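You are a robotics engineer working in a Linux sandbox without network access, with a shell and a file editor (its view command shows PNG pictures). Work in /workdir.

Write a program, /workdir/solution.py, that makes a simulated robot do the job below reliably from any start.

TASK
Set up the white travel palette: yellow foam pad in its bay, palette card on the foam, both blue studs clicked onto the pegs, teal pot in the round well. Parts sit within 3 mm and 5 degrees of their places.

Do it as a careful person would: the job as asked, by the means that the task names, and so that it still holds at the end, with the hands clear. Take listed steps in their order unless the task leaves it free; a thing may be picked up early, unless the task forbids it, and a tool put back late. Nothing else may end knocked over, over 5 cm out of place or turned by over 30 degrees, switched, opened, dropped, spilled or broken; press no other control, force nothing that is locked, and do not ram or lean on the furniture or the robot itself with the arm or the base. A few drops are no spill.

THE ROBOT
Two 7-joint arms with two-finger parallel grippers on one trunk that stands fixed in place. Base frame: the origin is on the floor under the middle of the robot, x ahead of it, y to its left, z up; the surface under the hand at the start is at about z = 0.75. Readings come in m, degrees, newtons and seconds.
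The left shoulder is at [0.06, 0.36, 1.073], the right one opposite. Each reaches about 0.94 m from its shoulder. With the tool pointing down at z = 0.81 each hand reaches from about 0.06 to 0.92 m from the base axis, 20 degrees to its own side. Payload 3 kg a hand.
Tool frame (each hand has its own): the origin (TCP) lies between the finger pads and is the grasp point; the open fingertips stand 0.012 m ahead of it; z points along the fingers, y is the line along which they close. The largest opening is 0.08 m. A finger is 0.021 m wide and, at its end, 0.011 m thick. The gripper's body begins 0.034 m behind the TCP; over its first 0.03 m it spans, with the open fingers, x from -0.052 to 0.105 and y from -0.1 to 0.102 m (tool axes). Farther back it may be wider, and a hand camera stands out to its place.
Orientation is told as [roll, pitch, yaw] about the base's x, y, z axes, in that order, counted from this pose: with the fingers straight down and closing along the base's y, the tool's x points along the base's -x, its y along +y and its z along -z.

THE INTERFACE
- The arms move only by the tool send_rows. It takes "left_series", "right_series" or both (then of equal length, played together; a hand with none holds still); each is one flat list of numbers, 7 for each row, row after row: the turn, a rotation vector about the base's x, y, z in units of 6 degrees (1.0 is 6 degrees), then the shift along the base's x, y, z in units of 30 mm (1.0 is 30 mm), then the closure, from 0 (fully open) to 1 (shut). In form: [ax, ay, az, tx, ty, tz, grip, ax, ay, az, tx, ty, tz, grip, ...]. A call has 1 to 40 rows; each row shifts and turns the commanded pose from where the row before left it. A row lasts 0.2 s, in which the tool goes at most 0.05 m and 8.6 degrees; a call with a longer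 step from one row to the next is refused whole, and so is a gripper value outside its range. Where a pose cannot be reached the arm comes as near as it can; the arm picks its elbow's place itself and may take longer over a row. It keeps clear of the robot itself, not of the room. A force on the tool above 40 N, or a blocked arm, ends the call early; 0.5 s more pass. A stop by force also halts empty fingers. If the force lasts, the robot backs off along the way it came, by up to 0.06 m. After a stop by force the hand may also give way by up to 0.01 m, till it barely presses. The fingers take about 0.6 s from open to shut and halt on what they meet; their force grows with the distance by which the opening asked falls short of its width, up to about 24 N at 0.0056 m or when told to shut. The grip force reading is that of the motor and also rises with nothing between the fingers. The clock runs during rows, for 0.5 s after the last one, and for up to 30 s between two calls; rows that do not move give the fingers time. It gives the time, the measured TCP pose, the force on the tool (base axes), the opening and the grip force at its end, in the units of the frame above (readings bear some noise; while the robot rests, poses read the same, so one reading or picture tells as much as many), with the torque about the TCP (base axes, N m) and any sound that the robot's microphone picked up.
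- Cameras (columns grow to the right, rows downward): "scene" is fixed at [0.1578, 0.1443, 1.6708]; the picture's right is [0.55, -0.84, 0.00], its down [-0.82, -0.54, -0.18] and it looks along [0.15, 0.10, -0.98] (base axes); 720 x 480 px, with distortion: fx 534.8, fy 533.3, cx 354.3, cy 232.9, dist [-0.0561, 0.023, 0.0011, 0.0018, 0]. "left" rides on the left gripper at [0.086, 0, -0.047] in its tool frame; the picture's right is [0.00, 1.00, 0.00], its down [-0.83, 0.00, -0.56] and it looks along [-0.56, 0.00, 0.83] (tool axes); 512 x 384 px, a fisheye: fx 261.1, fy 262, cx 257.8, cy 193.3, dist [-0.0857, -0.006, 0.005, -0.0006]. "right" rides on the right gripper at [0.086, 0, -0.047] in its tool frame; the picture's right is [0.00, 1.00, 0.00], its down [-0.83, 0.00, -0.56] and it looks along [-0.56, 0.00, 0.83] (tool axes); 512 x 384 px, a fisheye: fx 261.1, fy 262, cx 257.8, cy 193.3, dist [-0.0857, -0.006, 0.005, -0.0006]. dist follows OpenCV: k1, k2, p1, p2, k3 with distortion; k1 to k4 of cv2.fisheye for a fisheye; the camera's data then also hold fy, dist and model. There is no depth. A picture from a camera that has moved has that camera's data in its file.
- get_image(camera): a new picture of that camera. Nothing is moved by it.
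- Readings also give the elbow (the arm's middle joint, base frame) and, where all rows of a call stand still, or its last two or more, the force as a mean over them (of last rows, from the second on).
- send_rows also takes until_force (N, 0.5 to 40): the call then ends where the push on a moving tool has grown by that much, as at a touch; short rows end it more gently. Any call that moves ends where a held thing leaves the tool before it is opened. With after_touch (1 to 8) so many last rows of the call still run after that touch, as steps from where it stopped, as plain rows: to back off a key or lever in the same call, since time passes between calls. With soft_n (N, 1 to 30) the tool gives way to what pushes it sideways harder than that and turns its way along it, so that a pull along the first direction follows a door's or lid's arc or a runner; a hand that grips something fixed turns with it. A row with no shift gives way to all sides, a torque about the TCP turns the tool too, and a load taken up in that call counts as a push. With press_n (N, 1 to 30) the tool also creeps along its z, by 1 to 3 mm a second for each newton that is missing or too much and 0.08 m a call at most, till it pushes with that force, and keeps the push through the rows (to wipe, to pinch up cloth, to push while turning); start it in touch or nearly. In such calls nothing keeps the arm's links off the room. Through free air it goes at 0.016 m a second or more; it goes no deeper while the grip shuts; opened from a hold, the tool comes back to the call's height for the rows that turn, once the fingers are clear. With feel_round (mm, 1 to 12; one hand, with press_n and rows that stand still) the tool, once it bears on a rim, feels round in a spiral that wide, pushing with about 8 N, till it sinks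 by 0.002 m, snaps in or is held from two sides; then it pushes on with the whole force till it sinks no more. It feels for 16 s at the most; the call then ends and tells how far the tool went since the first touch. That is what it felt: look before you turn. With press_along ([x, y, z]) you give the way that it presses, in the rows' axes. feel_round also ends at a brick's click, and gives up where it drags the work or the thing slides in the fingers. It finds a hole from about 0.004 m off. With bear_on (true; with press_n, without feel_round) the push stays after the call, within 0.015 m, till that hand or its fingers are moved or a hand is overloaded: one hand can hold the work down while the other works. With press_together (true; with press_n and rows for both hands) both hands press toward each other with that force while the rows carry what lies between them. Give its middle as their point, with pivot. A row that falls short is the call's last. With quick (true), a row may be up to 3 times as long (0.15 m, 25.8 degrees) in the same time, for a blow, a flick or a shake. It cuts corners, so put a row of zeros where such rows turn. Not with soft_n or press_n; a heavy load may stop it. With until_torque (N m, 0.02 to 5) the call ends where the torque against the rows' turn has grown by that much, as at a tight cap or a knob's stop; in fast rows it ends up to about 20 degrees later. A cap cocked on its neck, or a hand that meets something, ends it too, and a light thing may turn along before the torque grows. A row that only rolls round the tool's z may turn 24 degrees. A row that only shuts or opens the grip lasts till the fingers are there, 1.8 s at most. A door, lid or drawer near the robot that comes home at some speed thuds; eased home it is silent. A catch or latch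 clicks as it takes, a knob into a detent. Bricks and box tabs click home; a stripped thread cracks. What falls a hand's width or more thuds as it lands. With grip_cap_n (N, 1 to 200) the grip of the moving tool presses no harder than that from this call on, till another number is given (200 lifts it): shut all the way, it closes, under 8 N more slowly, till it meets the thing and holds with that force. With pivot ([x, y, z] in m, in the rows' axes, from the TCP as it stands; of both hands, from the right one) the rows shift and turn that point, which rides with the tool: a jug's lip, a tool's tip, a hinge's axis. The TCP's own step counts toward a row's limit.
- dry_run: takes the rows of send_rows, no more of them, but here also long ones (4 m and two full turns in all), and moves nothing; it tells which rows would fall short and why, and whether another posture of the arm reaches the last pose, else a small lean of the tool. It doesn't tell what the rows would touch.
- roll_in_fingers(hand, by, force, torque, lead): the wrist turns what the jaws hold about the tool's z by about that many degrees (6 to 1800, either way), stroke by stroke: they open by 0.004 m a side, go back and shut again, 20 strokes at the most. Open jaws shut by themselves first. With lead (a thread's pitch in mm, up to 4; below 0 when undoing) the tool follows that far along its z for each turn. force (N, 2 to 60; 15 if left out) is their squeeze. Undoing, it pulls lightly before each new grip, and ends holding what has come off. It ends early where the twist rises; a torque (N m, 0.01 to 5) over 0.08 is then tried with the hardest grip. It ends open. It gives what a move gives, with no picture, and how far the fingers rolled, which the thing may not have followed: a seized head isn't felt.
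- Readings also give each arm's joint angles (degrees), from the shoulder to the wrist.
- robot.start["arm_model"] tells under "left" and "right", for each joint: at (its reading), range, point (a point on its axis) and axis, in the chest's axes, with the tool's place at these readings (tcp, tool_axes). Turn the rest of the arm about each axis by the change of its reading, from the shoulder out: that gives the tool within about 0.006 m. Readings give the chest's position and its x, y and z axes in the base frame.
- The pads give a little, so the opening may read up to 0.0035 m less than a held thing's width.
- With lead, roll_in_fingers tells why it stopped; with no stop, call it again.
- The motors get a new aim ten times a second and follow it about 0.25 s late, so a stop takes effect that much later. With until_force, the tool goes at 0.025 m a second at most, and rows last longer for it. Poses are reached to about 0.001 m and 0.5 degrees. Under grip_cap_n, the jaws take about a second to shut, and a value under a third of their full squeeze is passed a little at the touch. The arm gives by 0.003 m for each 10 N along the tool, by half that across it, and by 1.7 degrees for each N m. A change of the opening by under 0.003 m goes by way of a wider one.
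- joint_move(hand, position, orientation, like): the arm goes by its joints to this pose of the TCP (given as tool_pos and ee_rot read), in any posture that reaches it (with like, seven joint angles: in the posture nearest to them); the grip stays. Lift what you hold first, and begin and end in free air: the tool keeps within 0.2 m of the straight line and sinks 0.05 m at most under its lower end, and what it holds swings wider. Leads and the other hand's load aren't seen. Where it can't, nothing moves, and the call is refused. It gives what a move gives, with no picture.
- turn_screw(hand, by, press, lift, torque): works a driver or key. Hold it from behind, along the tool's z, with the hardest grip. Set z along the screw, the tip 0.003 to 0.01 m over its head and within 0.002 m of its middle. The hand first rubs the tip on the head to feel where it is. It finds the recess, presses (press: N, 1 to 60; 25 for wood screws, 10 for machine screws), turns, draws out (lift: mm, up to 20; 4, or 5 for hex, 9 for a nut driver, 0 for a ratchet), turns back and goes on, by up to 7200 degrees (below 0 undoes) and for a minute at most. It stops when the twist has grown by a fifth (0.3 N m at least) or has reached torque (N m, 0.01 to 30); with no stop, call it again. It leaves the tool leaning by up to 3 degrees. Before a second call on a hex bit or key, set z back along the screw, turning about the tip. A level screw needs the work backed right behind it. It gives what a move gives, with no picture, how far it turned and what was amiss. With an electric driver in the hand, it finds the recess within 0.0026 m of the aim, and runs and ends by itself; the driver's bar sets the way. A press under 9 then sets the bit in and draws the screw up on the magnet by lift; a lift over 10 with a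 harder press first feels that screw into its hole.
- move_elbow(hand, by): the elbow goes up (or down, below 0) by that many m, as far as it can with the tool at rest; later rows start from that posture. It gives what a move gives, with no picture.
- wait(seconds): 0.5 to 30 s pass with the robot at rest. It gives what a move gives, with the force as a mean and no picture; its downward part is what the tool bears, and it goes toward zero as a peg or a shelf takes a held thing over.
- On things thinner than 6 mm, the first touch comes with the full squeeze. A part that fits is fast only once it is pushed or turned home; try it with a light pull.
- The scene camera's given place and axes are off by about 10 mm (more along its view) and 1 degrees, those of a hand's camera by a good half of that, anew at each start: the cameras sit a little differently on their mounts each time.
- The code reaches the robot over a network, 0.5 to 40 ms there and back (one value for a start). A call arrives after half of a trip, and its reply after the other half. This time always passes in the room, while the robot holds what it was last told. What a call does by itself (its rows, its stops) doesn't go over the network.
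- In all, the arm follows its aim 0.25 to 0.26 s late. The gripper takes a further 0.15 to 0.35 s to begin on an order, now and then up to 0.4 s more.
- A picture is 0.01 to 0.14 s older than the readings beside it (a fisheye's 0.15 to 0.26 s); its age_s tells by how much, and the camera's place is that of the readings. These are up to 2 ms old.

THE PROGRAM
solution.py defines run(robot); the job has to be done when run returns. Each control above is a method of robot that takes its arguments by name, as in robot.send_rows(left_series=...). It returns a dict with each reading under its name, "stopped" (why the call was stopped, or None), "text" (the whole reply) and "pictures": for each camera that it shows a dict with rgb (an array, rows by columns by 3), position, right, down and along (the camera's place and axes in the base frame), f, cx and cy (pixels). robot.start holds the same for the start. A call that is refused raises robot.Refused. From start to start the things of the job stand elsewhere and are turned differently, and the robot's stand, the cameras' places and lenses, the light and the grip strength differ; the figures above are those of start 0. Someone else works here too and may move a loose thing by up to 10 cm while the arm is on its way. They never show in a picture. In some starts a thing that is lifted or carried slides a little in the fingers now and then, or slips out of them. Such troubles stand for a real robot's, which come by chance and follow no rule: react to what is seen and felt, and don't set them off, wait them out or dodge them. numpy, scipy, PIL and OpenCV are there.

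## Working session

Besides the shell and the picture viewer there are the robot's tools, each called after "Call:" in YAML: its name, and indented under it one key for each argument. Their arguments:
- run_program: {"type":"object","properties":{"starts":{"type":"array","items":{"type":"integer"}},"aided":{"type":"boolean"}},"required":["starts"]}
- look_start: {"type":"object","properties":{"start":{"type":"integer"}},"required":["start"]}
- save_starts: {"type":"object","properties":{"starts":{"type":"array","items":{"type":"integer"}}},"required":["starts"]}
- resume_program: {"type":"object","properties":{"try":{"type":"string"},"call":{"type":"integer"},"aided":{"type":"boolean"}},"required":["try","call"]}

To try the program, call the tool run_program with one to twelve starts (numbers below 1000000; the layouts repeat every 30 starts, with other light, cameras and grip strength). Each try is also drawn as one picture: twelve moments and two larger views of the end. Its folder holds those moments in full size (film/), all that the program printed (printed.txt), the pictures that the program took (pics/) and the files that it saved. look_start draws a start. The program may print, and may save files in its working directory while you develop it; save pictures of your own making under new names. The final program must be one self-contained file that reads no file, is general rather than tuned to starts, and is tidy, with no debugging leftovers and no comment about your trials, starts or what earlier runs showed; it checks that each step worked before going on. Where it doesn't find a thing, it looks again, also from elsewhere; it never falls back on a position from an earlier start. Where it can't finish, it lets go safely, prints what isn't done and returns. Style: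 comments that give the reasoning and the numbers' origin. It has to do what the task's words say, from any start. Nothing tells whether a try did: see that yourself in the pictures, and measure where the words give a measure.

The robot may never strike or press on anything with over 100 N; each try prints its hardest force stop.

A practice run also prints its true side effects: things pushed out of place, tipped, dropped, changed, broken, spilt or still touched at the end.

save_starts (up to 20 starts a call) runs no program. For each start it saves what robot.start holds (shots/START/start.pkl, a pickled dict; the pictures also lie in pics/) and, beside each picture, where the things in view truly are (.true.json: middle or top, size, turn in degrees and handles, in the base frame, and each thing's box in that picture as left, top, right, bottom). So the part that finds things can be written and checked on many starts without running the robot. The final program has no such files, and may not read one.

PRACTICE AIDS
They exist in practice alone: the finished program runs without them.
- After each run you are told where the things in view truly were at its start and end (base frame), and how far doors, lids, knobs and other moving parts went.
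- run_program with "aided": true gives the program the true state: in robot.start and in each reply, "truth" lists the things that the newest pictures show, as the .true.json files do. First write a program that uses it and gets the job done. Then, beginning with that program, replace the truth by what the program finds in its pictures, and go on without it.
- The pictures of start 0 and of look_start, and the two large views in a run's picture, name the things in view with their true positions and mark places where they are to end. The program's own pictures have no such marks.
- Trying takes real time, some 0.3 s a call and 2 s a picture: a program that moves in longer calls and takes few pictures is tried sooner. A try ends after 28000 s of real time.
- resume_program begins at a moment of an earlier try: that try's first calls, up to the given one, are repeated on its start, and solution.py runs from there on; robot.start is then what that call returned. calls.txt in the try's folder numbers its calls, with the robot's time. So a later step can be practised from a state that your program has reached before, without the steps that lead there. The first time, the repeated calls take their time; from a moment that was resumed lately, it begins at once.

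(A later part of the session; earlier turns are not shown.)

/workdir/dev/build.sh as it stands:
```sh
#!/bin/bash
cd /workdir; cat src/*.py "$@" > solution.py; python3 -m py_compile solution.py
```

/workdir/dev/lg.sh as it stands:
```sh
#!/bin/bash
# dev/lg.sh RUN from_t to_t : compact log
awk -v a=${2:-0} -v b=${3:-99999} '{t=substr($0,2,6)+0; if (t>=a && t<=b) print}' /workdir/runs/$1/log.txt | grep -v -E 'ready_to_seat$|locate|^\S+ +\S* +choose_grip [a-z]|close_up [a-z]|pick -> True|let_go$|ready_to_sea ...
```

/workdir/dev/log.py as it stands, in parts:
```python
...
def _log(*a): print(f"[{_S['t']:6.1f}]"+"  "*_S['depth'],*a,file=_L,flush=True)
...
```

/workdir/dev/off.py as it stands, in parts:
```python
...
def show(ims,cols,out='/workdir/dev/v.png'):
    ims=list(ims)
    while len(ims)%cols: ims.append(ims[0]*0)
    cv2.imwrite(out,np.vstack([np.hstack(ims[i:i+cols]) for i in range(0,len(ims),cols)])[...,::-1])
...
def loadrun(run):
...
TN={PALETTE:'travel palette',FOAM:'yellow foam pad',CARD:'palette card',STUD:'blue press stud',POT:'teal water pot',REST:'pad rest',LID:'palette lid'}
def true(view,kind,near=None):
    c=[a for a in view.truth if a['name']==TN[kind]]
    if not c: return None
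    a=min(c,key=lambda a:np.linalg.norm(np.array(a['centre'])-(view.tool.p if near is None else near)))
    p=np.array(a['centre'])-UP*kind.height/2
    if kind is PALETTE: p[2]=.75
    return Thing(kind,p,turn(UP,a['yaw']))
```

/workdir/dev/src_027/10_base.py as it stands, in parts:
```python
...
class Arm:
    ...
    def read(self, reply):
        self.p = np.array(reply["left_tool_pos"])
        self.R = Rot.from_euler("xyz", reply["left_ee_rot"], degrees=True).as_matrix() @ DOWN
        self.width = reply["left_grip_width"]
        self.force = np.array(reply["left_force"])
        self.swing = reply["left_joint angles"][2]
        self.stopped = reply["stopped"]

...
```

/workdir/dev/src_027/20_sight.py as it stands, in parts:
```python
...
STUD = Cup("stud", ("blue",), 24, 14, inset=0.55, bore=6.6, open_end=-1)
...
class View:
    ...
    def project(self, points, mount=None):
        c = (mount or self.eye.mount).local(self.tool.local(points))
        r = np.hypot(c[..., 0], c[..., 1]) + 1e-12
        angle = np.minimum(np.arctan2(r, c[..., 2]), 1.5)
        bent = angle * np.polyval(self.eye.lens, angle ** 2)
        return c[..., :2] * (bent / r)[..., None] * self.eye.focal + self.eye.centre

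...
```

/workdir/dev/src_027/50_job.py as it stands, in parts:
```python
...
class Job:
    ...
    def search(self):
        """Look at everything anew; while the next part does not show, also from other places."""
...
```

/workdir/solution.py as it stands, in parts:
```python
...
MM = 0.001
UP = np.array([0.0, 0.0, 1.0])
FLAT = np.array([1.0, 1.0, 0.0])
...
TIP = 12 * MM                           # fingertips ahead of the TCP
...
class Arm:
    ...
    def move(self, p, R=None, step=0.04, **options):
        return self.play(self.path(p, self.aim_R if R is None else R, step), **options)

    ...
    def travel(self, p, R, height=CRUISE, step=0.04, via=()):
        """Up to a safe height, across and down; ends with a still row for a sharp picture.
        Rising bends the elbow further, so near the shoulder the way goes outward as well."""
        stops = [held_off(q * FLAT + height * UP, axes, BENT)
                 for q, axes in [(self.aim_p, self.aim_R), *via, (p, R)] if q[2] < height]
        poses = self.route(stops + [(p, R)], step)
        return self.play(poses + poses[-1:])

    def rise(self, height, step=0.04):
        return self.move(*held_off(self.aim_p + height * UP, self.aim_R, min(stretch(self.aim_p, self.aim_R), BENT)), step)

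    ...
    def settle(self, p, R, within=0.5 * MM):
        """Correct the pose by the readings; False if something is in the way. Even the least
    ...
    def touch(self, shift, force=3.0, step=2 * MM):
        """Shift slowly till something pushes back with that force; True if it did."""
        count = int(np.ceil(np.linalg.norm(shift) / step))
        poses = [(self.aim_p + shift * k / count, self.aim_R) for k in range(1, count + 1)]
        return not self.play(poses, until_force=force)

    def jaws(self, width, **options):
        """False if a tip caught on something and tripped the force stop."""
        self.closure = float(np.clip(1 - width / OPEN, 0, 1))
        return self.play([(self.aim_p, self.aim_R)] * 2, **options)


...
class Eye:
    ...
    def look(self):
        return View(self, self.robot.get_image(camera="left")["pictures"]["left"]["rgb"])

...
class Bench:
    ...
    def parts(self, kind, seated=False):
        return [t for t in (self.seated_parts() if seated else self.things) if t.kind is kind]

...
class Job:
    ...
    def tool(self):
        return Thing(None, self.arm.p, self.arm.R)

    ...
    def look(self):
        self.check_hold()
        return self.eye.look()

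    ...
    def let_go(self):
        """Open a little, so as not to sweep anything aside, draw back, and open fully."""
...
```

```bash
cd /workdir && grep -n -B6 -A12 snap runs/027_start149/log.txt | grep -E 'snap|push_in|touch|seated|fit stud' | cut -c1-170; grep -B3 -A2 'passed its' runs/027_start173/log.txt | cut -c1-200
```

```text
161-[ 251.9]       fit stud[330.7 217.6 778.7] y-72.6 p0.0 r-0.0 m0.85 ERR[ 0.7 -0.4  0.7] 0.0
162-[ 251.9]       fit stud[330.7 217.6 778.7] y-72.6 p0.0 r-0.0 m0.85 ERR[ 0.7 -0.4  0.7] 0.0
163-[ 251.9]       fit stud[330.7 217.6 773.7] y-72.6 p0.0 r-0.0 m0.11 ERR[ 0.7 -0.4 -4.3] 0.0
165-[ 251.9]     push_in tool[330.2 218.6 779.3] yaw -73 lean 0.1 st 0.233
167:[ 258.5]       * stopped in row 10 (left hand): the force on the tool changed by as muc snap [331.3 218.5 779. ] [-0.3  0.  -2.4] w 23.1
168-[ 258.5]     push_in -> True
175-[ 274.4]     fit stud[331.4 218.6 765.5] y77.3 p0.0 r0.0 m0.94 ERR[ 0.4 -0.4  0.5] 0.0
176-[ 274.4]   seated {'stud on the ou': [0.8, 0.1, 0.0], 'card on the fo': [-0.2, -0.2, 0.0], 'foam pad in it': [0.2, -0.1, 0.0]}
229-[ 345.9]     push_in tool[359.3 343.7 779.6] yaw -43 lean 0.3 st 0.228
231:[ 352.5]       * stopped in row 9 (left hand): the force on the tool changed by as much snap [358.8 344.  779.4] [-0.6  0.7 -2.6] w 22.9
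232-[ 352.5]     push_in -> True
241-[ 374.4]     fit stud[358.2 343.8 766.3] y77.8 p0.0 r0.0 m0.98 ERR[ 0.2 -0.2  0.3] 0.0
242-[ 374.4]     fit stud[331.1 218.7 764.9] y77.8 p0.0 r0.0 m0.90 ERR[ 0.1 -0.3 -0.1] 0.0
243-[ 374.4]   seated {'stud on the in': [-0.6, 0.2, 0.0], 'stud on the ou': [0.4, 0.1, 0.0], 'card on the fo': [-0.2, -0.2, 0.0], 'foam pad in it': [0.2, -0.1, 0.0]}
[  37.9]      cutting mat[785.  70. 750.] y91.9 p0.0 r0.0 m0.58 ERR[-10.   10.    0.5] 1.9
[  37.9]   feel [550. 275. 750.] 
[  49.5]     jaws 24.0 -> 24.5 at [ 598.6  112.3 1001.7] [-0.2 -0.7 -0.7]
[  56.2]     * stopped in row 18 (left hand): the force on the tool passed its limit   [550.2 274.7 762. ] [ 0.6 -0.1 -0.4] w 24.5
[  59.3]     jaws 80.0 -> 79.8 at [550.2 275.  803.6] [-0.1  0.9 -0.7]
[  59.3]   feel -> 0.0
```

```bash
cd /workdir && dev/lg.sh 027_start149 325 376; echo; grep -E 'push_in|\*' runs/027_start170/log.txt | tail -12 | cut -c1-200; echo; awk '$0 ~ /35[0-9]\.[0-9]/' runs/027_start149/calls.txt | cut -c1-200 | head; grep -c pop runs/*/log.txt | grep -v ':0'
```

```text
[330.0] picture 52
[330.0] fit stud[434.7 640.1 750.2] y-0.0 m0.93 ERR[0.7 0.1 0.2] 0.0
[330.0] pinch stud[434.3 640.2 750.2] y-0.0 m0.97 ERR[0.3 0.2 0.2] 0.0 tool[434.3 640.2 764.7] yaw -7 lean 0.0 st 0.392 36.0
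[330.0] reach_down stud[434.3 640.2 750.2] y-0.0 m0.97 ERR[0.3 0.2 0.2] 0.0 tool[434.3 640.2 764.7] yaw -7 lean 0.0 st 0.392 36.0
[333.4] settle True [433.7 640. 779.3] [-0.6 -0.2 0.6] [-0.13 -0.19 -0. ]
[337.7] settle True [434.1 639.7 764.6] [-0.2 -0.5 -0.1] [-0.13 -0.19 -0. ]
[339.1] jaws 0 -> 22.9 at [434.2 639.7 764.6] [0. 0.2 0. ]
[340.4] picture 53
[340.4] fit stud[434.3 639.8 768.6] y-7.5 p0.0 r-0.1 m0.85 ERR[0.3 -0.2 0.6] 0.0
[340.4] fit stud[434.3 639.8 768.6] y-7.5 p0.0 r-0.1 m0.83 ERR[0.3 -0.2 0.6] 0.0
[340.4] fit stud[434.3 639.8 761.8] y-7.5 p0.0 r-0.1 m0.11 ERR[0.3 -0.2 -6.2] 0.0
[340.4] held [-0.1 0. 14.4] [0.3 -0. ] w 22.9
[340.4] seat stud on the inner peg
[340.4] hover stud[359.3 343.7 765.2] y-42.6 m0.00 ERR[28.3 124.7 0.2] 0.0
[340.4] carry tool[359.3 343.7 779.6] yaw -43 lean 0.3 st 0.228
[340.4] height 801 via [array([517., 585.])]
[345.9] picture 54
[345.9] fit stud[358.4 342.6 787.5] y-42.2 p0.1 r0.2 m0.72 ERR[-0.6 -0.4 0.5] 0.0
[345.9] fit stud[358.4 342.6 787.5] y-42.2 p0.1 r0.2 m0.72 ERR[-0.6 -0.4 0.5] 0.0
[345.9] fit stud[358.4 342.6 783.6] y-42.2 p0.1 r0.2 m0.24 ERR[-0.6 -0.4 -3.4] 0.0
[345.9] held [-0.1 0. 14.4] [0.3 -0. ] w 22.9
[345.9] palette_stays
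[345.9] palette_stays -> True
[345.9] hover -> True
[345.9] push_in tool[359.3 343.7 779.6] yaw -43 lean 0.3 st 0.228
[350.1] settle True [359.1 343.8 789.5] [-0.2 0.1 -0.6] [-0.2 -0.22 0.08]
[352.5] * touch snap [358.8 344. 779.4] [-0.6 0.7 -2.6] w 22.9
[352.5] push_in -> True
[353.6] * None pop [357.7 344.2 780.5] [1.3 -0.1 -1.1] w 31.8
[357.0] seat -> True
[357.0] ELBOW -110.3
[374.4] pictures 55 .. 57
[374.4] fit palette[349.5 303.1 750.2] y77.8 m1.00 ERR[0.5 0.1 -3.6] -0.2
[374.4] fit stud[358.2 343.8 766.3] y77.8 m0.98 ERR[0.2 -0.2 0.3] 0.0
[374.4] fit stud[331.1 218.7 764.9] y77.8 m0.90 ERR[0.1 -0.3 -0.1] 0.0
[374.4] seated {'stud on the in': [-0.6, 0.2, 0.0], 'stud on the ou': [0.4, 0.1, 0.0], 'card on the fo': [-0.2, -0.2, 0.0], 'foam pad in it': [0.2, -0.1, 0.0]}
[374.4] === checkpoint call 208
[374.4] advance pot in the well

[  55.9]     * stopped in row 19 (left hand): the force on the tool changed by as muc  [670.6 215.7 762.2] [-0.3 -0.8 -1.1] w 23.6
[ 128.9]       * stopped in row 19 (left hand): the force on the tool changed by as muc  [588.4 237.7 775.9] [ 0.2 -0.6 -0.1] w 24.2
[ 163.0]         * stopped in row 11 (left hand): the held thing left the tool; the comma  [635.  317.6 796.8] [ 0.5 -0.6  1.1] w 37.9
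[ 295.3]     push_in tool[575.9 304.6 779.7] yaw -51 lean 0.0 st 0.439
[ 304.8]       * stopped in row 11 (left hand): the force on the tool changed by as muc snap [576.  304.2 779.5] [-0.3  0.6  1. ] w 22.4
[ 304.8]     push_in -> True
[ 360.1]     push_in tool[596.2 176.8 780.3] yaw -66 lean 0.2 st 0.485
[ 366.3]       * stopped in row 12 (left hand): the force on the tool changed by as muc  [596.3 177.4 779.6] [-0.5  0.3  0.4] w 22.6
[ 367.8]     push_in -> True
[ 410.8]     push_in tool[601.6 141.5 782.4] yaw -66 lean 0.3 st 0.503
[ 421.8]       * stopped in row 6 (left hand): the force on the tool changed by as much  [602.7 141.1 786.8] [-2.8  0.8 -0.6] w 32.0
[ 421.8]     push_in -> True

196 350.1 s send_rows
197 352.5 s send_rows
198 353.6 s send_rows
199 355.2 s send_rows
200 357.0 s send_rows
201 358.7 s send_rows
runs/027_start149/log.txt:1
```

```bash
cd /workdir && dev/lg.sh 027_start172 185 575 | grep -v -E 'settle|^\S+ (stud|pot|lid|pad rest|cutting)|pictures|fit palette|seated|checkpoint|search|survey' | head -70
```

```text
[187.7] feel -> -0.1
[187.7] advance card on the foam
[199.9] close_up -> card[734.6 388.3 759.5] y95.8 p-0.1 r20.1 m0.74 ERR[-0.3 0.3 -0.2] -0.2
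[199.9] choose_grip -> (tool[734.8 388.3 765.1] yaw -84 lean 19.9 st 0.605, 66.0)
[236.4] picture 36
[236.4] fit card[735.5 387.6 759.2] y95.9 p-0.0 r20.1 m0.94 ERR[0.6 -0.4 -0.5] -0.1
[236.4] pinch card[734.6 388.3 759.5] y95.8 p-0.1 r20.1 m0.74 ERR[-0.3 0.3 -0.2] -0.2 tool[734.8 388.3 765.1] yaw -84 lean 19.9 st 0.605 66.0
[236.4] reach_down card[734.6 388.3 759.5] y95.8 p-0.1 r20.1 m0.74 ERR[-0.3 0.3 -0.2] -0.2 tool[734.8 388.3 765.1] yaw -84 lean 19.9 st 0.605 66.0
[240.5] * touch [734.9 387.7 765. ] [-0.3 0.3 -0.8] w 65.4
[246.9] jaws 0 -> 37.5 at [735.7 386.8 769.2] [-0.1 0.5 8.6]
[246.9] !! Lost in pick 
[279.9] card[740.7 387.4 758.1] y96.3 p0.1 r16.7 m0.99 ERR[-0.2 0.4 0.3] 0.3
[279.9] advance card on the foam
[299.9] close_up -> card[741.2 387.3 758.1] y96.3 p-0.0 r17.0 m0.88 ERR[0.3 0.3 0.4] 0.3
[299.9] choose_grip -> (tool[740.9 391.3 763.1] yaw -84 lean 5.0 st 0.603, 66.0)
[337.4] picture 49
[337.4] fit card[741.5 387.1 758. ] y96.3 p-0.0 r17.0 m0.97 ERR[0.6 0.1 0.3] 0.3
[337.4] pinch card[741.2 387.3 758.1] y96.3 p-0.0 r17.0 m0.88 ERR[0.3 0.3 0.4] 0.3 tool[740.9 391.3 763.1] yaw -84 lean 5.0 st 0.603 66.0
[337.4] reach_down card[741.2 387.3 758.1] y96.3 p-0.0 r17.0 m0.88 ERR[0.3 0.3 0.4] 0.3 tool[740.9 391.3 763.1] yaw -84 lean 5.0 st 0.603 66.0
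[343.1] * touch [740.7 391.3 762.8] [-0.1 -0.7 0.2] w 66.1
[348.8] jaws 0 -> 39.6 at [741.2 391.4 766.5] [-1.1 0.7 7.7]
[348.8] !! Lost in pick 
[364.2] find_palette [631.1 120. 750.2]
[366.4] find_palette -> palette[631.1 119.6 750.2] y101.2 m0.00 ERR[0.1 -0.4 -3.6] 0.2
[394.0] card[747.4 387.3 756.9] y95.5 p-0.4 r15.5 m1.00 ERR[-0.6 0.3 0.2] 0.5
[394.0] advance card on the foam
[413.6] close_up -> card[747.3 387.5 757.2] y95.6 p-0.0 r15.0 m0.78 ERR[-0.6 0.5 0.5] 0.6
[413.6] choose_grip -> (tool[747.1 391.5 762.2] yaw 96 lean 0.0 st 0.608, 66.0)
[454.1] picture 66
[454.1] fit card[746.7 387.3 757.4] y95.4 p-0.1 r15.0 m1.00 ERR[-1.2 0.3 0.7] 0.4
[454.1] pinch card[747.3 387.5 757.2] y95.6 p-0.0 r15.0 m0.78 ERR[-0.6 0.5 0.5] 0.6 tool[747.1 391.5 762.2] yaw 96 lean 0.0 st 0.608 66.0
[454.1] reach_down card[747.3 387.5 757.2] y95.6 p-0.0 r15.0 m0.78 ERR[-0.6 0.5 0.5] 0.6 tool[747.1 391.5 762.2] yaw 96 lean 0.0 st 0.608 66.0
[460.2] * touch [746.6 392.4 762.1] [-0.3 -0.7 -0.4] w 66.5
[465.9] jaws 0 -> 35.8 at [748. 392.3 766.5] [-3. 1.8 8.6]
[465.9] !! Lost in pick 
[480.7] ELBOW 63.8
[505.6] card[756.8 387.9 749.3] y95.8 p-0.2 r0.1 m1.00 ERR[-0.2 -0.1 -0.4] -0.2
[505.6] advance card on the foam
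[525.0] close_up -> card[756.9 387.7 750.2] y95.7 m1.00 ERR[-0.1 -0.3 0.5] -0.3
[525.0] choose_grip -> (tool[756.5 391.7 762.2] yaw -84 lean 0.0 st 0.617, 66.0)
[536.1] picture 79
[536.1] fit card[757.6 387.6 750.2] y95.7 m1.00 ERR[0.6 -0.4 0.5] -0.3
[536.1] pinch card[756.9 387.7 750.2] y95.7 m1.00 ERR[-0.1 -0.3 0.5] -0.3 tool[756.5 391.7 762.2] yaw -84 lean 0.0 st 0.617 66.0
[536.1] reach_down card[756.9 387.7 750.2] y95.7 m1.00 ERR[-0.1 -0.3 0.5] -0.3 tool[756.5 391.7 762.2] yaw -84 lean 0.0 st 0.617 66.0
[541.2] * touch [755.9 391.9 762.2] [-0.3 -0.5 0.5] w 65.7
[543.3] jaws 50.0 -> 53.3 at [755.9 391.9 762.2] [0.5 0.2 0.2]
[544.2] jaws 0 -> 53.3 at [755.9 391.9 762.2] [0.7 0.7 -0.2]
[545.5] picture 80
[545.5] fit card[756.8 387.8 769.2] y95.6 p-0.2 r0.3 m0.90 ERR[0.8 0.8 1.5] -0.4
[545.5] held [-4.3 0. 12. ] [-0. -0.2] w 53.3
[545.5] seat card on the foam
[545.5] hover card[626.9 142. 764.2] y101.1 m0.00 ERR[-129.1 -245. -3.5] 5.1
[545.5] carry tool[627.6 138.3 776.2] yaw -79 lean 0.0 st 0.529
[545.5] height 798 via [array([781., 340.])]
[550.2] picture 81
[550.2] fit card[628. 134.7 787.1] y101.0 p-0.2 r0.0 m0.56 ERR[0. -0.3 0.4] 0.0
[550.2] held [-4.3 0. 12. ] [0. -0.2] w 53.3
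[550.2] palette_stays
[550.2] palette_stays -> True
[550.2] hover -> True
[550.2] lay_in tool[626.1 146.1 776.2] yaw -79 lean 0.0 st 0.524
[561.0] lay_in -> True
[564.8] seat -> True
```

```bash
cd /workdir && awk '{t=substr($0,2,6)+0; if (t>=345 && t<=383) print}' runs/027_start170/log.txt | sed -E 's/ +/ /g' | cut -c1-170 | tail -28; python3 - <<'E'
import glob,re
n=m=0
for f in sorted(glob.glob('/workdir/runs/*/log.txt')):
    L=open(f).read().split('\n'); kind=None; buf=[]
    for l in L:
        if ' seat ' in l and '->' not in l: kind=l.split('seat ')[1]
        if 'push_in tool' in l: buf=[]
        buf.append(l)
        if 'push_in -> True' in l and kind.startswith('stud'):
            n+=1
            if not any('snap' in b for b in buf): m+=1; print(f,[re.sub(' +',' ',b)[-75:] for b in buf if '*' in b or 'tool[' in b])
print(n,m)
E
```

```text
[ 356.1] seat stud on the inner peg
[ 356.1] hover stud[596. 177.2 765.2] y-65.9 p0.0 r0.0 m0.00 ERR[ 20. -126.8 0.2] 0.0
[ 356.1] carry tool[596.2 176.8 780.3] yaw -66 lean 0.2 st 0.485
[ 356.1] height 801 via [array([678., 199.])]
[ 360.1] picture 57
[ 360.1] fit stud[598.2 176.4 786.6] y-66.0 p-0.3 r-0.4 m0.85 ERR[ 0.2 -0.6 -0.4] 0.0
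[ 360.1] fit stud[598.2 176.4 786.5] y-66.0 p-0.3 r-0.4 m0.87 ERR[ 0.3 -0.6 -0.5] 0.0
[ 360.1] fit stud[598.3 176.4 786.5] y-66.0 p-0.3 r-0.4 m0.87 ERR[ 0.4 -0.6 -0.5] 0.0
[ 360.1] held [ 0.5 0. 15.1] [-0.2 -0. ] w 22.6
[ 360.1] palette_stays
[ 360.1] palette_stays -> True
[ 360.1] hover -> True
[ 360.1] push_in tool[596.2 176.8 780.3] yaw -66 lean 0.2 st 0.485
[ 363.4] settle True [596.1 177.1 790.4] [-0.1 0.3 -0.4] [ 0.13 -0.05 0.01]
[ 366.3] * stopped in row 12 (left hand): the force on the tool changed by as muc [596.3 177.4 779.6] [-0.5 0.3 0.4] w 22.6
[ 367.8] push_in -> True
[ 367.8] let_go
[ 369.9] jaws 32.0 -> 31.5 at [596. 177.2 779.5] [ 0. -1.2 -0.1]
[ 372.3] seat -> True
[ 372.3] inspect
[ 382.9] pictures 58 .. 60
[ 382.9] fit palette[589.2 219.2 750.2] y-80.9 p0.0 r0.0 m0.89 ERR[ 0.2 0.2 -3.6] 0.1
[ 382.9] fit stud[595.8 177.9 764.1] y-80.9 p0.0 r0.0 m0.86 ERR[-0.2 -0.1 -0.9] 0.0
[ 382.9] fit stud[575.6 304.1 765. ] y-80.9 p0.0 r0.0 m0.98 ERR[-0.4 0.1 0. ] 0.0
[ 382.9] seated {'stud on the in': [-0.3, 0.0, 0.0], 'stud on the ou': [0.8, 0.1, 0.0], 'card on the fo': [-0.1, 0.1, 0.0], 'foam pad in it': [-0.3, -0.5, 0.0]}
[ 382.9] === checkpoint call 224
[ 382.9] advance pot in the well
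[ 382.9] close_up pot[584.2 37.7 750.6] y-0.6 p8.3 r8.6 m0.77 ERR[2. 2.4 0.3] 0.0
/workdir/runs/015_start20/log.txt ['[ 309.9] push_in tool[598.5 164.2 780.4] yaw -65 lean 0.2 st 0.491', 'ce on the tool changed by as muc [598.8 163.5 779.8] [ 1.5 -3.1 0.1] w 23.0', 'orce on the tool changed by as much [599.2 163.4 779.8] [0.7 0. 1.5] w 23.0']
/workdir/runs/015_start44/log.txt ['[ 550.6] push_in tool[642.7 278.4 782.4] yaw -51 lean 0.6 st 0.508', 'e on the tool changed by as much [643.4 277.2 786.8] [ 0.6 -0.5 0.8] w 22.6', 'rce on the tool changed by as much [643.2 277.7 786.6] [0.1 0.7 2.7] w 22.6']
/workdir/runs/015_start44/log.txt ['[ 682.4] push_in tool[645.6 274.3 782.7] yaw -50 lean 13.7 st 0.548', 'ce on the tool changed by as muc [645.9 273.9 786.4] [ 0.2 -0.2 1.3] w 22.5', 'e on the tool changed by as much [646.4 274.1 786.4] [-0.4 -0.2 2.8] w 22.5']
/workdir/runs/015_start44/log.txt ['[ 735.8] push_in tool[643.3 276.9 781.4] yaw -50 lean 5.9 st 0.523', 'orce on the tool changed by as muc [642.2 278. 783.1] [-0.8 0.5 0.5] w 22.9', 'ce on the tool changed by as much [642.4 278.2 782.9] [-1.4 1.4 0.9] w 22.9']
/workdir/runs/015_start44/log.txt ['[ 816.4] push_in tool[642.1 277.8 781.3] yaw -50 lean 2.4 st 0.513', 'rce on the tool changed by as muc [642.5 278.7 783. ] [-0.4 0.6 0.6] w 22.9', 'ce on the tool changed by as much [642.7 278.5 782.9] [-1.6 1.7 3.1] w 22.9']
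/workdir/runs/015_start44/log.txt ['[ 870.1] push_in tool[641.9 278.1 781.1] yaw -50 lean 1.0 st 0.509', 'rce on the tool changed by as much [642.2 278.4 783.5] [0.1 0.7 0.6] w 22.9', 'rce on the tool changed by as much [642.5 279. 783.2] [-1.1 0.7 2.2] w 22.9']
/workdir/runs/015_start44/log.txt ['[1006.7] push_in tool[641.6 278.2 782.1] yaw -50 lean 3.2 st 0.514', 'rce on the tool changed by as muc [641.4 278.3 784.3] [-1.2 0.6 1.5] w 23.1', 'ce on the tool changed by as much [641.9 278.7 784.1] [-1.3 1.9 3. ] w 23.1']
/workdir/runs/015_start44/log.txt ['[1071.0] push_in tool[641.5 278.9 783. ] yaw -50 lean 2.5 st 0.512', 'ce on the tool changed by as muc [640.7 279.4 784.2] [-0.5 -0.3 2. ] w 22.9', 'ce on the tool changed by as much [641.3 279.7 784.2] [-0.3 0.1 2.4] w 22.9']
/workdir/runs/015_start44/log.txt ['[1232.4] push_in tool[646.4 273.5 781.6] yaw -50 lean 17.3 st 0.560', 'ce on the tool changed by as much [646.2 273.9 784.1] [-0.2 0.3 2. ] w 23.2', 'ce on the tool changed by as much [646.7 273.3 784.2] [-0.4 0.6 2. ] w 23.2']
/workdir/runs/015_start44/log.txt ['[1314.9] push_in tool[646.1 274.3 782.3] yaw -50 lean 15.2 st 0.553', 'e on the tool changed by as muc [647.1 272.2 781. ] [ 2.2 -1.5 -0.1] w 22.8']
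/workdir/runs/027_start170/log.txt ['[ 360.1] push_in tool[596.2 176.8 780.3] yaw -66 lean 0.2 st 0.485', 'rce on the tool changed by as muc [596.3 177.4 779.6] [-0.5 0.3 0.4] w 22.6']
84 11
```

```bash
cd /workdir && for r in 007 008 012 013 014 015 017 018; do d=runs/${r}_start20; echo "== $d: $(cat $d/log.txt $d/printed.txt 2>/dev/null | grep -c snap)"; cat $d/log.txt $d/printed.txt 2>/dev/null | grep -E 'snap|pop|push_in' | sed -E 's/ +/ /g' | cut -c1-170 | head -12; done
```

```text
== runs/007_start20: 0
== runs/008_start20: 1
push [0.5754, 0.3044, 0.7808] [-2.6, -1.4, -0.3] 0.023 {'stopped': None, 'heard': 'snap', 'stops so far': '1, the hardest at 40 N'} [[0.59, 0.219, 0.761], [0.577, 0.304, 
pull [0.5761, 0.305, 0.7815] [-1.6, 0.1, -0.8] 0.0229 {'stopped': None, 'heard': 'pop', 'stops so far': '1, the hardest at 40 N'} [[0.589, 0.22, 0.761], [0.576, 0.305, 0.
== runs/012_start20: 0
== runs/013_start20: 0
== runs/014_start20: 0
== runs/015_start20: 1
[ 242.2] push_in tool[575.6 304.9 780.2] yaw -51 lean 0.1 st 0.439
[ 251.8] * stopped in row 10 (left hand): the force on the tool changed by as muc snap [574.7 304.1 780.2] [ 0. -0.2 0.8] w 22.5
[ 251.8] push_in -> True
[ 304.2] push_in tool[596.2 174.8 780.2] yaw -65 lean 0.2 st 0.486
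[ 309.0] push_in -> False
[ 309.9] push_in tool[598.5 164.2 780.4] yaw -65 lean 0.2 st 0.491
[ 321.7] push_in -> True
== runs/017_start20: 0
[1055.5] push_in tool[576. 306.3 783.5] yaw -52 lean 15.3 st 0.478
[1062.5] push_in -> False
[1063.4] push_in tool[575.2 307.3 783.5] yaw -52 lean 15.3 st 0.477
[1071.9] push_in -> False
[1072.8] push_in tool[576.9 305.2 783.5] yaw -52 lean 15.3 st 0.479
[1078.9] push_in -> False
[1079.8] push_in tool[577.1 307.1 783.5] yaw -52 lean 15.3 st 0.479
[1086.0] push_in -> False
[1086.9] push_in tool[574.9 305.4 783.5] yaw -52 lean 15.3 st 0.477
[1098.1] push_in -> False
[1099.0] push_in tool[574.4 308.4 783.5] yaw -52 lean 15.3 st 0.476
[1106.0] push_in -> False
== runs/018_start20: 1
[ 357.7] push_in tool[579.3 274.2 779.7] yaw -51 lean 0.0 st 0.446
[ 362.7] * stopped in row 11 (left hand): the force on the tool changed by as muc snap [580.2 273.6 779.5] [-2.1 1.9 -0.1] w 22.5
[ 362.7] push_in -> True
[ 735.4] push_in tool[604.5 113.5 781.7] yaw -66 lean 0.4 st 0.515
[ 739.2] push_in -> False
[ 740.1] push_in tool[603.9 114.7 781.7] yaw -66 lean 0.4 st 0.514
[ 745.9] push_in -> False
[ 746.8] push_in tool[605. 112.2 781.7] yaw -66 lean 0.4 st 0.516
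[ 754.6] push_in -> True
```

```bash
cd /workdir && python3 - <<'E'
import glob,re
for f in sorted(glob.glob('/workdir/runs/02[67]*/log.txt')+glob.glob('/workdir/runs/01[69]*/log.txt')):
    L=open(f).read().split('\n'); o=[]
    for l in L:
        if 'push_in tool' in l: g=float(re.search(r'tool\[.*?([\d.]+) *\]',l).group(1))
        if 'snap' in l:
            z=float(re.search(r'snap.*?\[.*?([\d.]+) *\]',l).group(1)); o.append(f"{z:.1f}({z-g:+.1f})")
    print(f.split('/')[3],*o,end='; ')
E
```

```text
016_start60 781.5(+0.0) 779.0(-0.3); 016_start61; 016_start62 778.8(+0.2) 779.2(-0.6); 016_start63 780.3(+0.2) 779.5(+0.0); 016_start65 779.0(-0.2) 778.6(-2.2); 016_start68; 019_start103 779.9(-0.2) 779.1(-0.2); 019_start106 779.3(+0.0) 779.5(-0.2); 019_start115 779.2(-0.4) 779.8(-0.1); 019_start116 778.9(-0.3) 779.5(+0.1); 019_start119; 019_start90 779.5(-0.2) 779.4(+0.0); 019_start91 779.4(-0.2) 779.8(-0.1); 019_start92; 019_start93 780.4(-0.1) 779.4(-0.2); 019_start97 779.1(-0.1) 778.7(-0.2); 026_start149; 026_start150 779.0(-0.4) 778.6(+0.0); 026_start154 779.5(+0.0) 779.8(+0.0); 026_start155 779.6(-0.2) 779.2(-0.4); 026_start156 779.6(+0.0) 779.5(-0.2); 026_start158 779.4(-0.5) 778.4(-0.5); 026_start159 779.4(-0.2) 778.9(-0.6); 026_start160; 026_start161 779.7(-0.1) 781.5(+1.7); 026_start162; 026_start164 779.3(+0.4) 779.3(+0.1); 026_start165 780.5(+1.1) 780.9(+1.3); 027_start149 779.0(-0.3) 779.4(-0.2); 027_start160 779.6(-0.1) 780.4(+0.1); 027_start162 779.4(-0.1) 779.2(-0.2); 027_start167 779.2(-0.2) 779.4(-0.1); 027_start168 778.9(-0.2) 780.2(-0.3); 027_start169 779.3(-0.5) 782.2(+2.9); 027_start170 779.5(-0.2); 027_start171 779.7(+0.1) 779.8(-0.1); 027_start172 778.9(-0.1) 779.6(-0.1); 027_start173 779.5(-0.4) 779.0(-0.3); 027_start174 778.5(-0.1) 779.9(-0.2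); 027_start177 779.1(-0.1) 779.1(-0.1); 
```

```bash
cd /workdir && cat > /tmp/t.py <<'E'
exec(open('/workdir/dev/off.py').read())
V=loadrun('027_start170'); ims=[]
for i in (57,58,59,60,67,68):
    v=V[i]; t=true(v,STUD,near=np.array([.596,.178,.772])); print(i,[ (a['centre'],a['yaw'],a['tilt'],a['size']) for a in v.truth if a['name']==TN[STUD]])
    im=cv2.resize(v.rgb.astype(np.uint8),None,fx=3,fy=3,interpolation=cv2.INTER_CUBIC); c=(v.project(t.middle)+.5)*3
    ims.append(cv2.getRectSubPix(im,(400,340),tuple(map(float,c))))
show(ims,3)
E
python3 /tmp/t.py; cat shots/20/pics/*scene.true.json | head -c 1800
```

```text
57 [([0.576, 0.304, 0.772], -81.0, 0, [0.024, 0.024, 0.014]), ([0.598, 0.177, 0.794], -87.0, 0, [0.024, 0.024, 0.014])]
58 [([0.576, 0.304, 0.772], -81.0, 0, [0.024, 0.024, 0.014]), ([0.596, 0.178, 0.772], -87.0, 0, [0.024, 0.024, 0.014])]
59 [([0.576, 0.304, 0.772], -81.0, 0, [0.024, 0.024, 0.014]), ([0.596, 0.178, 0.772], -87.0, 0, [0.024, 0.024, 0.014])]
60 [([0.576, 0.304, 0.772], -81.0, 0, [0.024, 0.024, 0.014]), ([0.596, 0.178, 0.772], -87.0, 0, [0.024, 0.024, 0.014])]
67 [([0.576, 0.304, 0.772], -81.0, 0, [0.024, 0.024, 0.014]), ([0.596, 0.178, 0.772], -87.0, 0, [0.024, 0.024, 0.014])]
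68 [([0.576, 0.304, 0.772], -81.0, 0, [0.024, 0.024, 0.014]), ([0.596, 0.178, 0.772], -87.0, 0, [0.024, 0.024, 0.014])]
{"time_s": 0.0, "things": [{"name": "travel palette", "centre": [0.59, 0.219, 0.761], "size": [0.204, 0.074, 0.023], "yaw": -81.0, "tilt": 0, "foot_top_z": [0.75, 0.773], "box": [310, 232, 440, 376]}, {"name": "yellow foam pad", "centre": [0.72, 0.288, 0.753], "size": [0.115, 0.055, 0.006], "yaw": 2.0, "tilt": 0, "foot_top_z": [0.75, 0.756], "box": [434, 292, 523, 376]}, {"name": "palette card", "centre": [0.61, 0.455, 0.764], "size": [0.114, 0.054, 0.001], "yaw": 107.0, "tilt": 0, "foot_top_z": [0.764, 0.765], "box": [466, 166, 531, 242]}, {"name": "teal water pot", "centre": [0.58, 0.033, 0.765], "size": [0.032, 0.032, 0.03], "yaw": -133.0, "tilt": 0, "foot_top_z": [0.75, 0.78], "box": [257, 374, 285, 402]}, {"name": "blue press stud", "centre": [0.706, 0.141, 0.757], "size": [0.024, 0.024, 0.014], "yaw": -91.0, "tilt": 0, "foot_top_z": [0.75, 0.764], "box": [387, 392, 405, 411]}, {"name": "blue press stud", "centre": [0.744, 0.363, 0.757], "size": [0.024, 0.024, 0.014], "yaw": -66.0, "tilt": 0, "foot_top_z": [0.75, 0.764], "box": [517, 300, 536, 319]}, {"name": "round battlement", "centre": [0.44, 0.628, 0.749], "size": [0.045, 0.045, 0.019], "yaw": 0.0, "tilt": 0, "foot_top_z": [0.74, 0.759], "box": [473, 61, 502, 90]}, {"name": "blue capped turret", "centre": [0.364, 0.69, 0.761], "size": [0.023, 0.023, 0.042], "yaw": 0.0, "tilt": 0, "foot_top_z": [0.74, 0.782], "box": [471, 13, 487, 37]}, {"name": "short castle wall", "centre": [0.442, 0.728, 0.761], "size": [0.078, 0.014, 0.042], "yaw": 94.0, "tilt": 0, "foot_top_z": [0.74, 0.782], "box": [509, 15, 548, 62]}, {"name": "pad rest", "centre": [0.636, 0.414, 0.757], "size": [0.08, 0.124, 0.014], "yaw":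 -98.0, "tilt": 0, "foot_top_z": [0.75, 0.764], "box": [445, 189, 542, 283]}, {"name": "gate pier", "centre": [0.368,
```

View /workdir/dev/v.png

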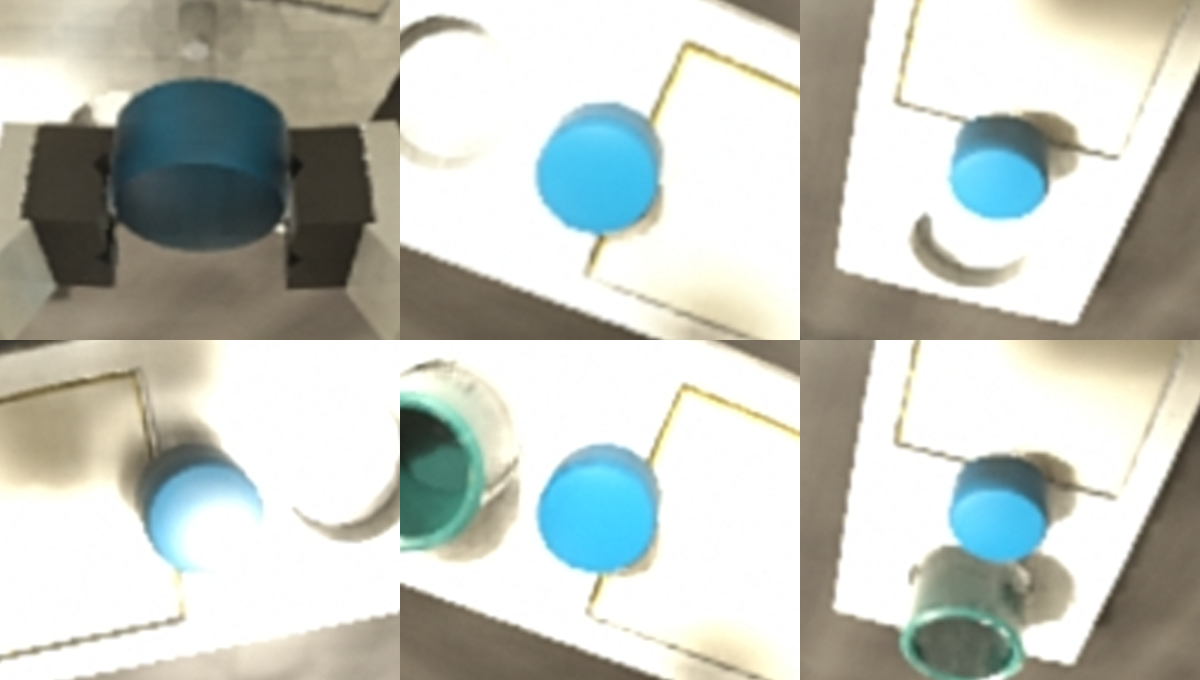

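```bash
cd /workdir && cat > dev/x6.py <<'E'

# experiment: what does a stud without a snap do?
_pi=Job.push_in
def _tr(job):
    job.eye.look(); return [(a['centre'],a['tilt']) for a in _S['truth'] if a['name'] in('blue press stud','travel palette')]
def _push(self,tool):
    r=_pi(self,tool); arm=self.arm
    if r and arm.held.kind is STUD and len(self.bench.parts(STUD,True))==1:
        _log('XX heard',arm.sounds,_tr(self))
        for k in range(7):
            arm.move(arm.aim_p+.8*MM*UP); _log('XX pull',k,(arm.p*1000).round(1),arm.force,arm.sounds[-1])
        _log('XX',_tr(self))
        if _S.get('mode',0)==0:
            for k in range(12):
                arm.move(arm.aim_p-.8*MM*UP); _log('XX push',k,(arm.p*1000).round(1),arm.force,arm.sounds[-1])
            _log('XX',_tr(self))
            for k in range(12):
                arm.move(arm.aim_p+.8*MM*UP); _log('XX pull',k,(arm.p*1000).round(1),arm.force,arm.sounds[-1])
        p=arm.p.copy(); self.let_go(); _log('XX released',_tr(self))
        arm.jaws(0.004); top=tool.p*FLAT+(self.bench.level+.029+TIP)*UP
        arm.travel(top+.015*UP,tool.R); arm.settle(top+.015*UP,tool.R)
        for f in (3,8,15,25):
            arm.touch(top-.012*UP-arm.p,f,1.5*MM); _log('XX tips',f,(arm.p*1000).round(1),arm.force,arm.sounds[-1],_tr(self))
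        arm.rise(.04); _log('XX end',_tr(self))
        raise KeyboardInterrupt
    return r
Job.push_in=_push
E
dev/build.sh dev/log.py dev/x6.py && python3 -c "import ast;ast.parse(open('solution.py').read())"
```

```text
(no output)
```

Call:
run_program:
  starts: [200,198]
  aided: true

```text
start 200: the program ran to its end; ended at 335 s after 232 calls; force stops 0; side effects: none; picture: runs/028_start200/film.png
truly, at the start (base frame, m): travel palette middle [0.59, 0.219, 0.761], turned -81.0 degrees; yellow foam pad middle [0.72, 0.289, 0.753], turned 2.0 degrees; palette card middle [0.609, 0.455, 0.764], turned 107.0 degrees; teal water pot middle [0.58, 0.034, 0.765], turned -132.0 degrees; blue press stud middle [0.706, 0.141, 0.757], turned -90.0 degrees; blue press stud middle [0.744, 0.363, 0.757], turned -66.0 degrees; round battlement middle [0.44, 0.628, 0.749], turned 0.0 degrees; model barrel middle [0.828, -0.012, 0.77], turned -90.0 degrees; blue capped turret middle [0.364, 0.69, 0.761], turned 0.0 degrees; model crate middle [0.85, -0.085, 0.767], turned -78.0 degrees; short castle wall middle [0.442, 0.728, 0.761], turned 94.0 degrees; pad rest middle [0.636, 0.414, 0.757], turned -98.0 degrees; gate pier middle [0.368, 0.76, 0.767], turned 7.0 degrees; bottle cap middle [0.845, -0.265, 0.808], turned -82.0 degrees; model altar middle [0.865, 0.09, 0.766], turned -118.0 degrees; light flesh paint bottle middle [0.845, -0.265, 0.784], turned -82.0 degrees
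truly, at the end (base frame, m): travel palette middle [0.589, 0.22, 0.761], turned -81.0 degrees; yellow foam pad middle [0.585, 0.242, 0.761], turned -81.0 degrees; palette card middle [0.585, 0.242, 0.764], turned 99.0 degrees; teal water pot middle [0.58, 0.034, 0.765], turned -132.0 degrees; blue press stud middle [0.575, 0.305, 0.772], turned -82.0 degrees; blue press stud middle [0.595, 0.178, 0.772], turned -87.0 degrees; pad rest middle [0.636, 0.414, 0.757], turned -98.0 degrees; model altar middle [0.865, 0.09, 0.766], turned -118.0 degrees; model barrel middle [0.828, -0.012, 0.77], turned -90.0 degrees; top desk drawer unit drawer middle [0.698, 0.31, 0.537], slid to 0.0 (shut 0.0, open 0.315); work mat middle [0.895, 0.01, 0.751], turned -90.0 degrees; palette lid middle [0.9, 0.365, 0.756], turned -89.0 degrees; model tower middle [0.955, 0.105, 0.788], turned -90.0 degrees; model crate middle [0.85, -0.085, 0.767], turned -78.0 degrees; model wall middle [0.925, 0.012, 0.77], turned -66.0 degrees; second desk drawer unit drawer middle [0.698, 0.31, 0.441], slid to 0.0 (shut 0.0, open 0.315)
truly, parts that move: top desk drawer unit drawer slides from 0 (shut) to 315 (open) mm: 0 at the start, 0 to 0 on the way, 0 at the end; second desk drawer unit drawer slides from 0 (shut) to 315 (open) mm: 0 at the start, 0 to 0 on the way, 0 at the end
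File "solution.py", line 1603, in g
    try: r=f(*a,**k)
           ~^^^^^^^^
  File "solution.py", line 1516, in seat
    if self.push_in(tool) if kind.is_round else self.lay_in(tool):
       ~~~~~~~~~~~~^^^^^^
  File "solution.py", line 1715, in _push
    raise KeyboardInterrupt
KeyboardInterrupt

pictures 53 robot s 335.3 real s 406

start 198: the program ran to its end; ended at 526 s after 340 calls; force stops 0; side effects: none; picture: runs/028_start198/film.png
truly, at the start (base frame, m): travel palette middle [0.662, 0.054, 0.761], turned 75.0 degrees; yellow foam pad middle [0.804, 0.359, 0.766], turned 57.0 degrees; palette card middle [0.66, 0.365, 0.764], turned -177.0 degrees; teal water pot middle [0.781, 0.01, 0.765], turned -120.0 degrees; blue press stud middle [0.67, 0.205, 0.757], turned 175.0 degrees; blue press stud middle [0.768, 0.158, 0.757], turned -170.0 degrees; round battlement middle [0.49, 0.578, 0.749], turned 0.0 degrees; pad rest middle [0.698, 0.311, 0.757], turned -118.0 degrees; blue capped turret middle [0.414, 0.64, 0.761], turned 0.0 degrees
truly, at the end (base frame, m): travel palette middle [0.662, 0.055, 0.761], turned 75.0 degrees; yellow foam pad middle [0.657, 0.033, 0.761], turned 75.0 degrees; palette card middle [0.657, 0.033, 0.764], turned 75.0 degrees; teal water pot middle [0.781, 0.01, 0.765], turned -120.0 degrees; blue press stud middle [0.64, -0.028, 0.772], turned 160.0 degrees; blue press stud middle [0.673, 0.095, 0.772], turned -169.0 degrees; pad rest middle [0.698, 0.311, 0.757], turned -118.0 degrees; model altar middle [0.915, 0.04, 0.766], turned -118.0 degrees; model barrel middle [0.878, -0.062, 0.77], turned -90.0 degrees; work mat middle [0.945, -0.04, 0.751], turned -90.0 degrees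; model crate middle [0.9, -0.135, 0.767], turned -78.0 degrees; model wall middle [0.975, -0.038, 0.77], turned -66.0 degrees; top desk drawer unit drawer middle [0.748, 0.26, 0.537], slid to 0.0 (shut 0.0, open 0.315); model tower middle [1.005, 0.055, 0.788], turned -90.0 degrees; palette lid middle [0.943, 0.285, 0.756], turned -97.0 degrees; model pillar middle [1.01, -0.125, 0.779], turned -65.0 degrees
truly, parts that move: top desk drawer unit drawer slides from 0 (shut) to 315 (open) mm: 0 at the start, 0 to 0 on the way, 0 at the end; second desk drawer unit drawer slides from 0 (shut) to 315 (open) mm: 0 at the start, 0 to 0 on the way, 0 at the end; third desk drawer unit drawer slides from 0 (shut) to 315 (open) mm: 0 at the start, 0 to 0 on the way, 0 at the end
File "solution.py", line 1603, in g
    try: r=f(*a,**k)
           ~^^^^^^^^
  File "solution.py", line 1516, in seat
    if self.push_in(tool) if kind.is_round else self.lay_in(tool):
       ~~~~~~~~~~~~^^^^^^
  File "solution.py", line 1715, in _push
    raise KeyboardInterrupt
KeyboardInterrupt

pictures 84 robot s 526.2 real s 606
```

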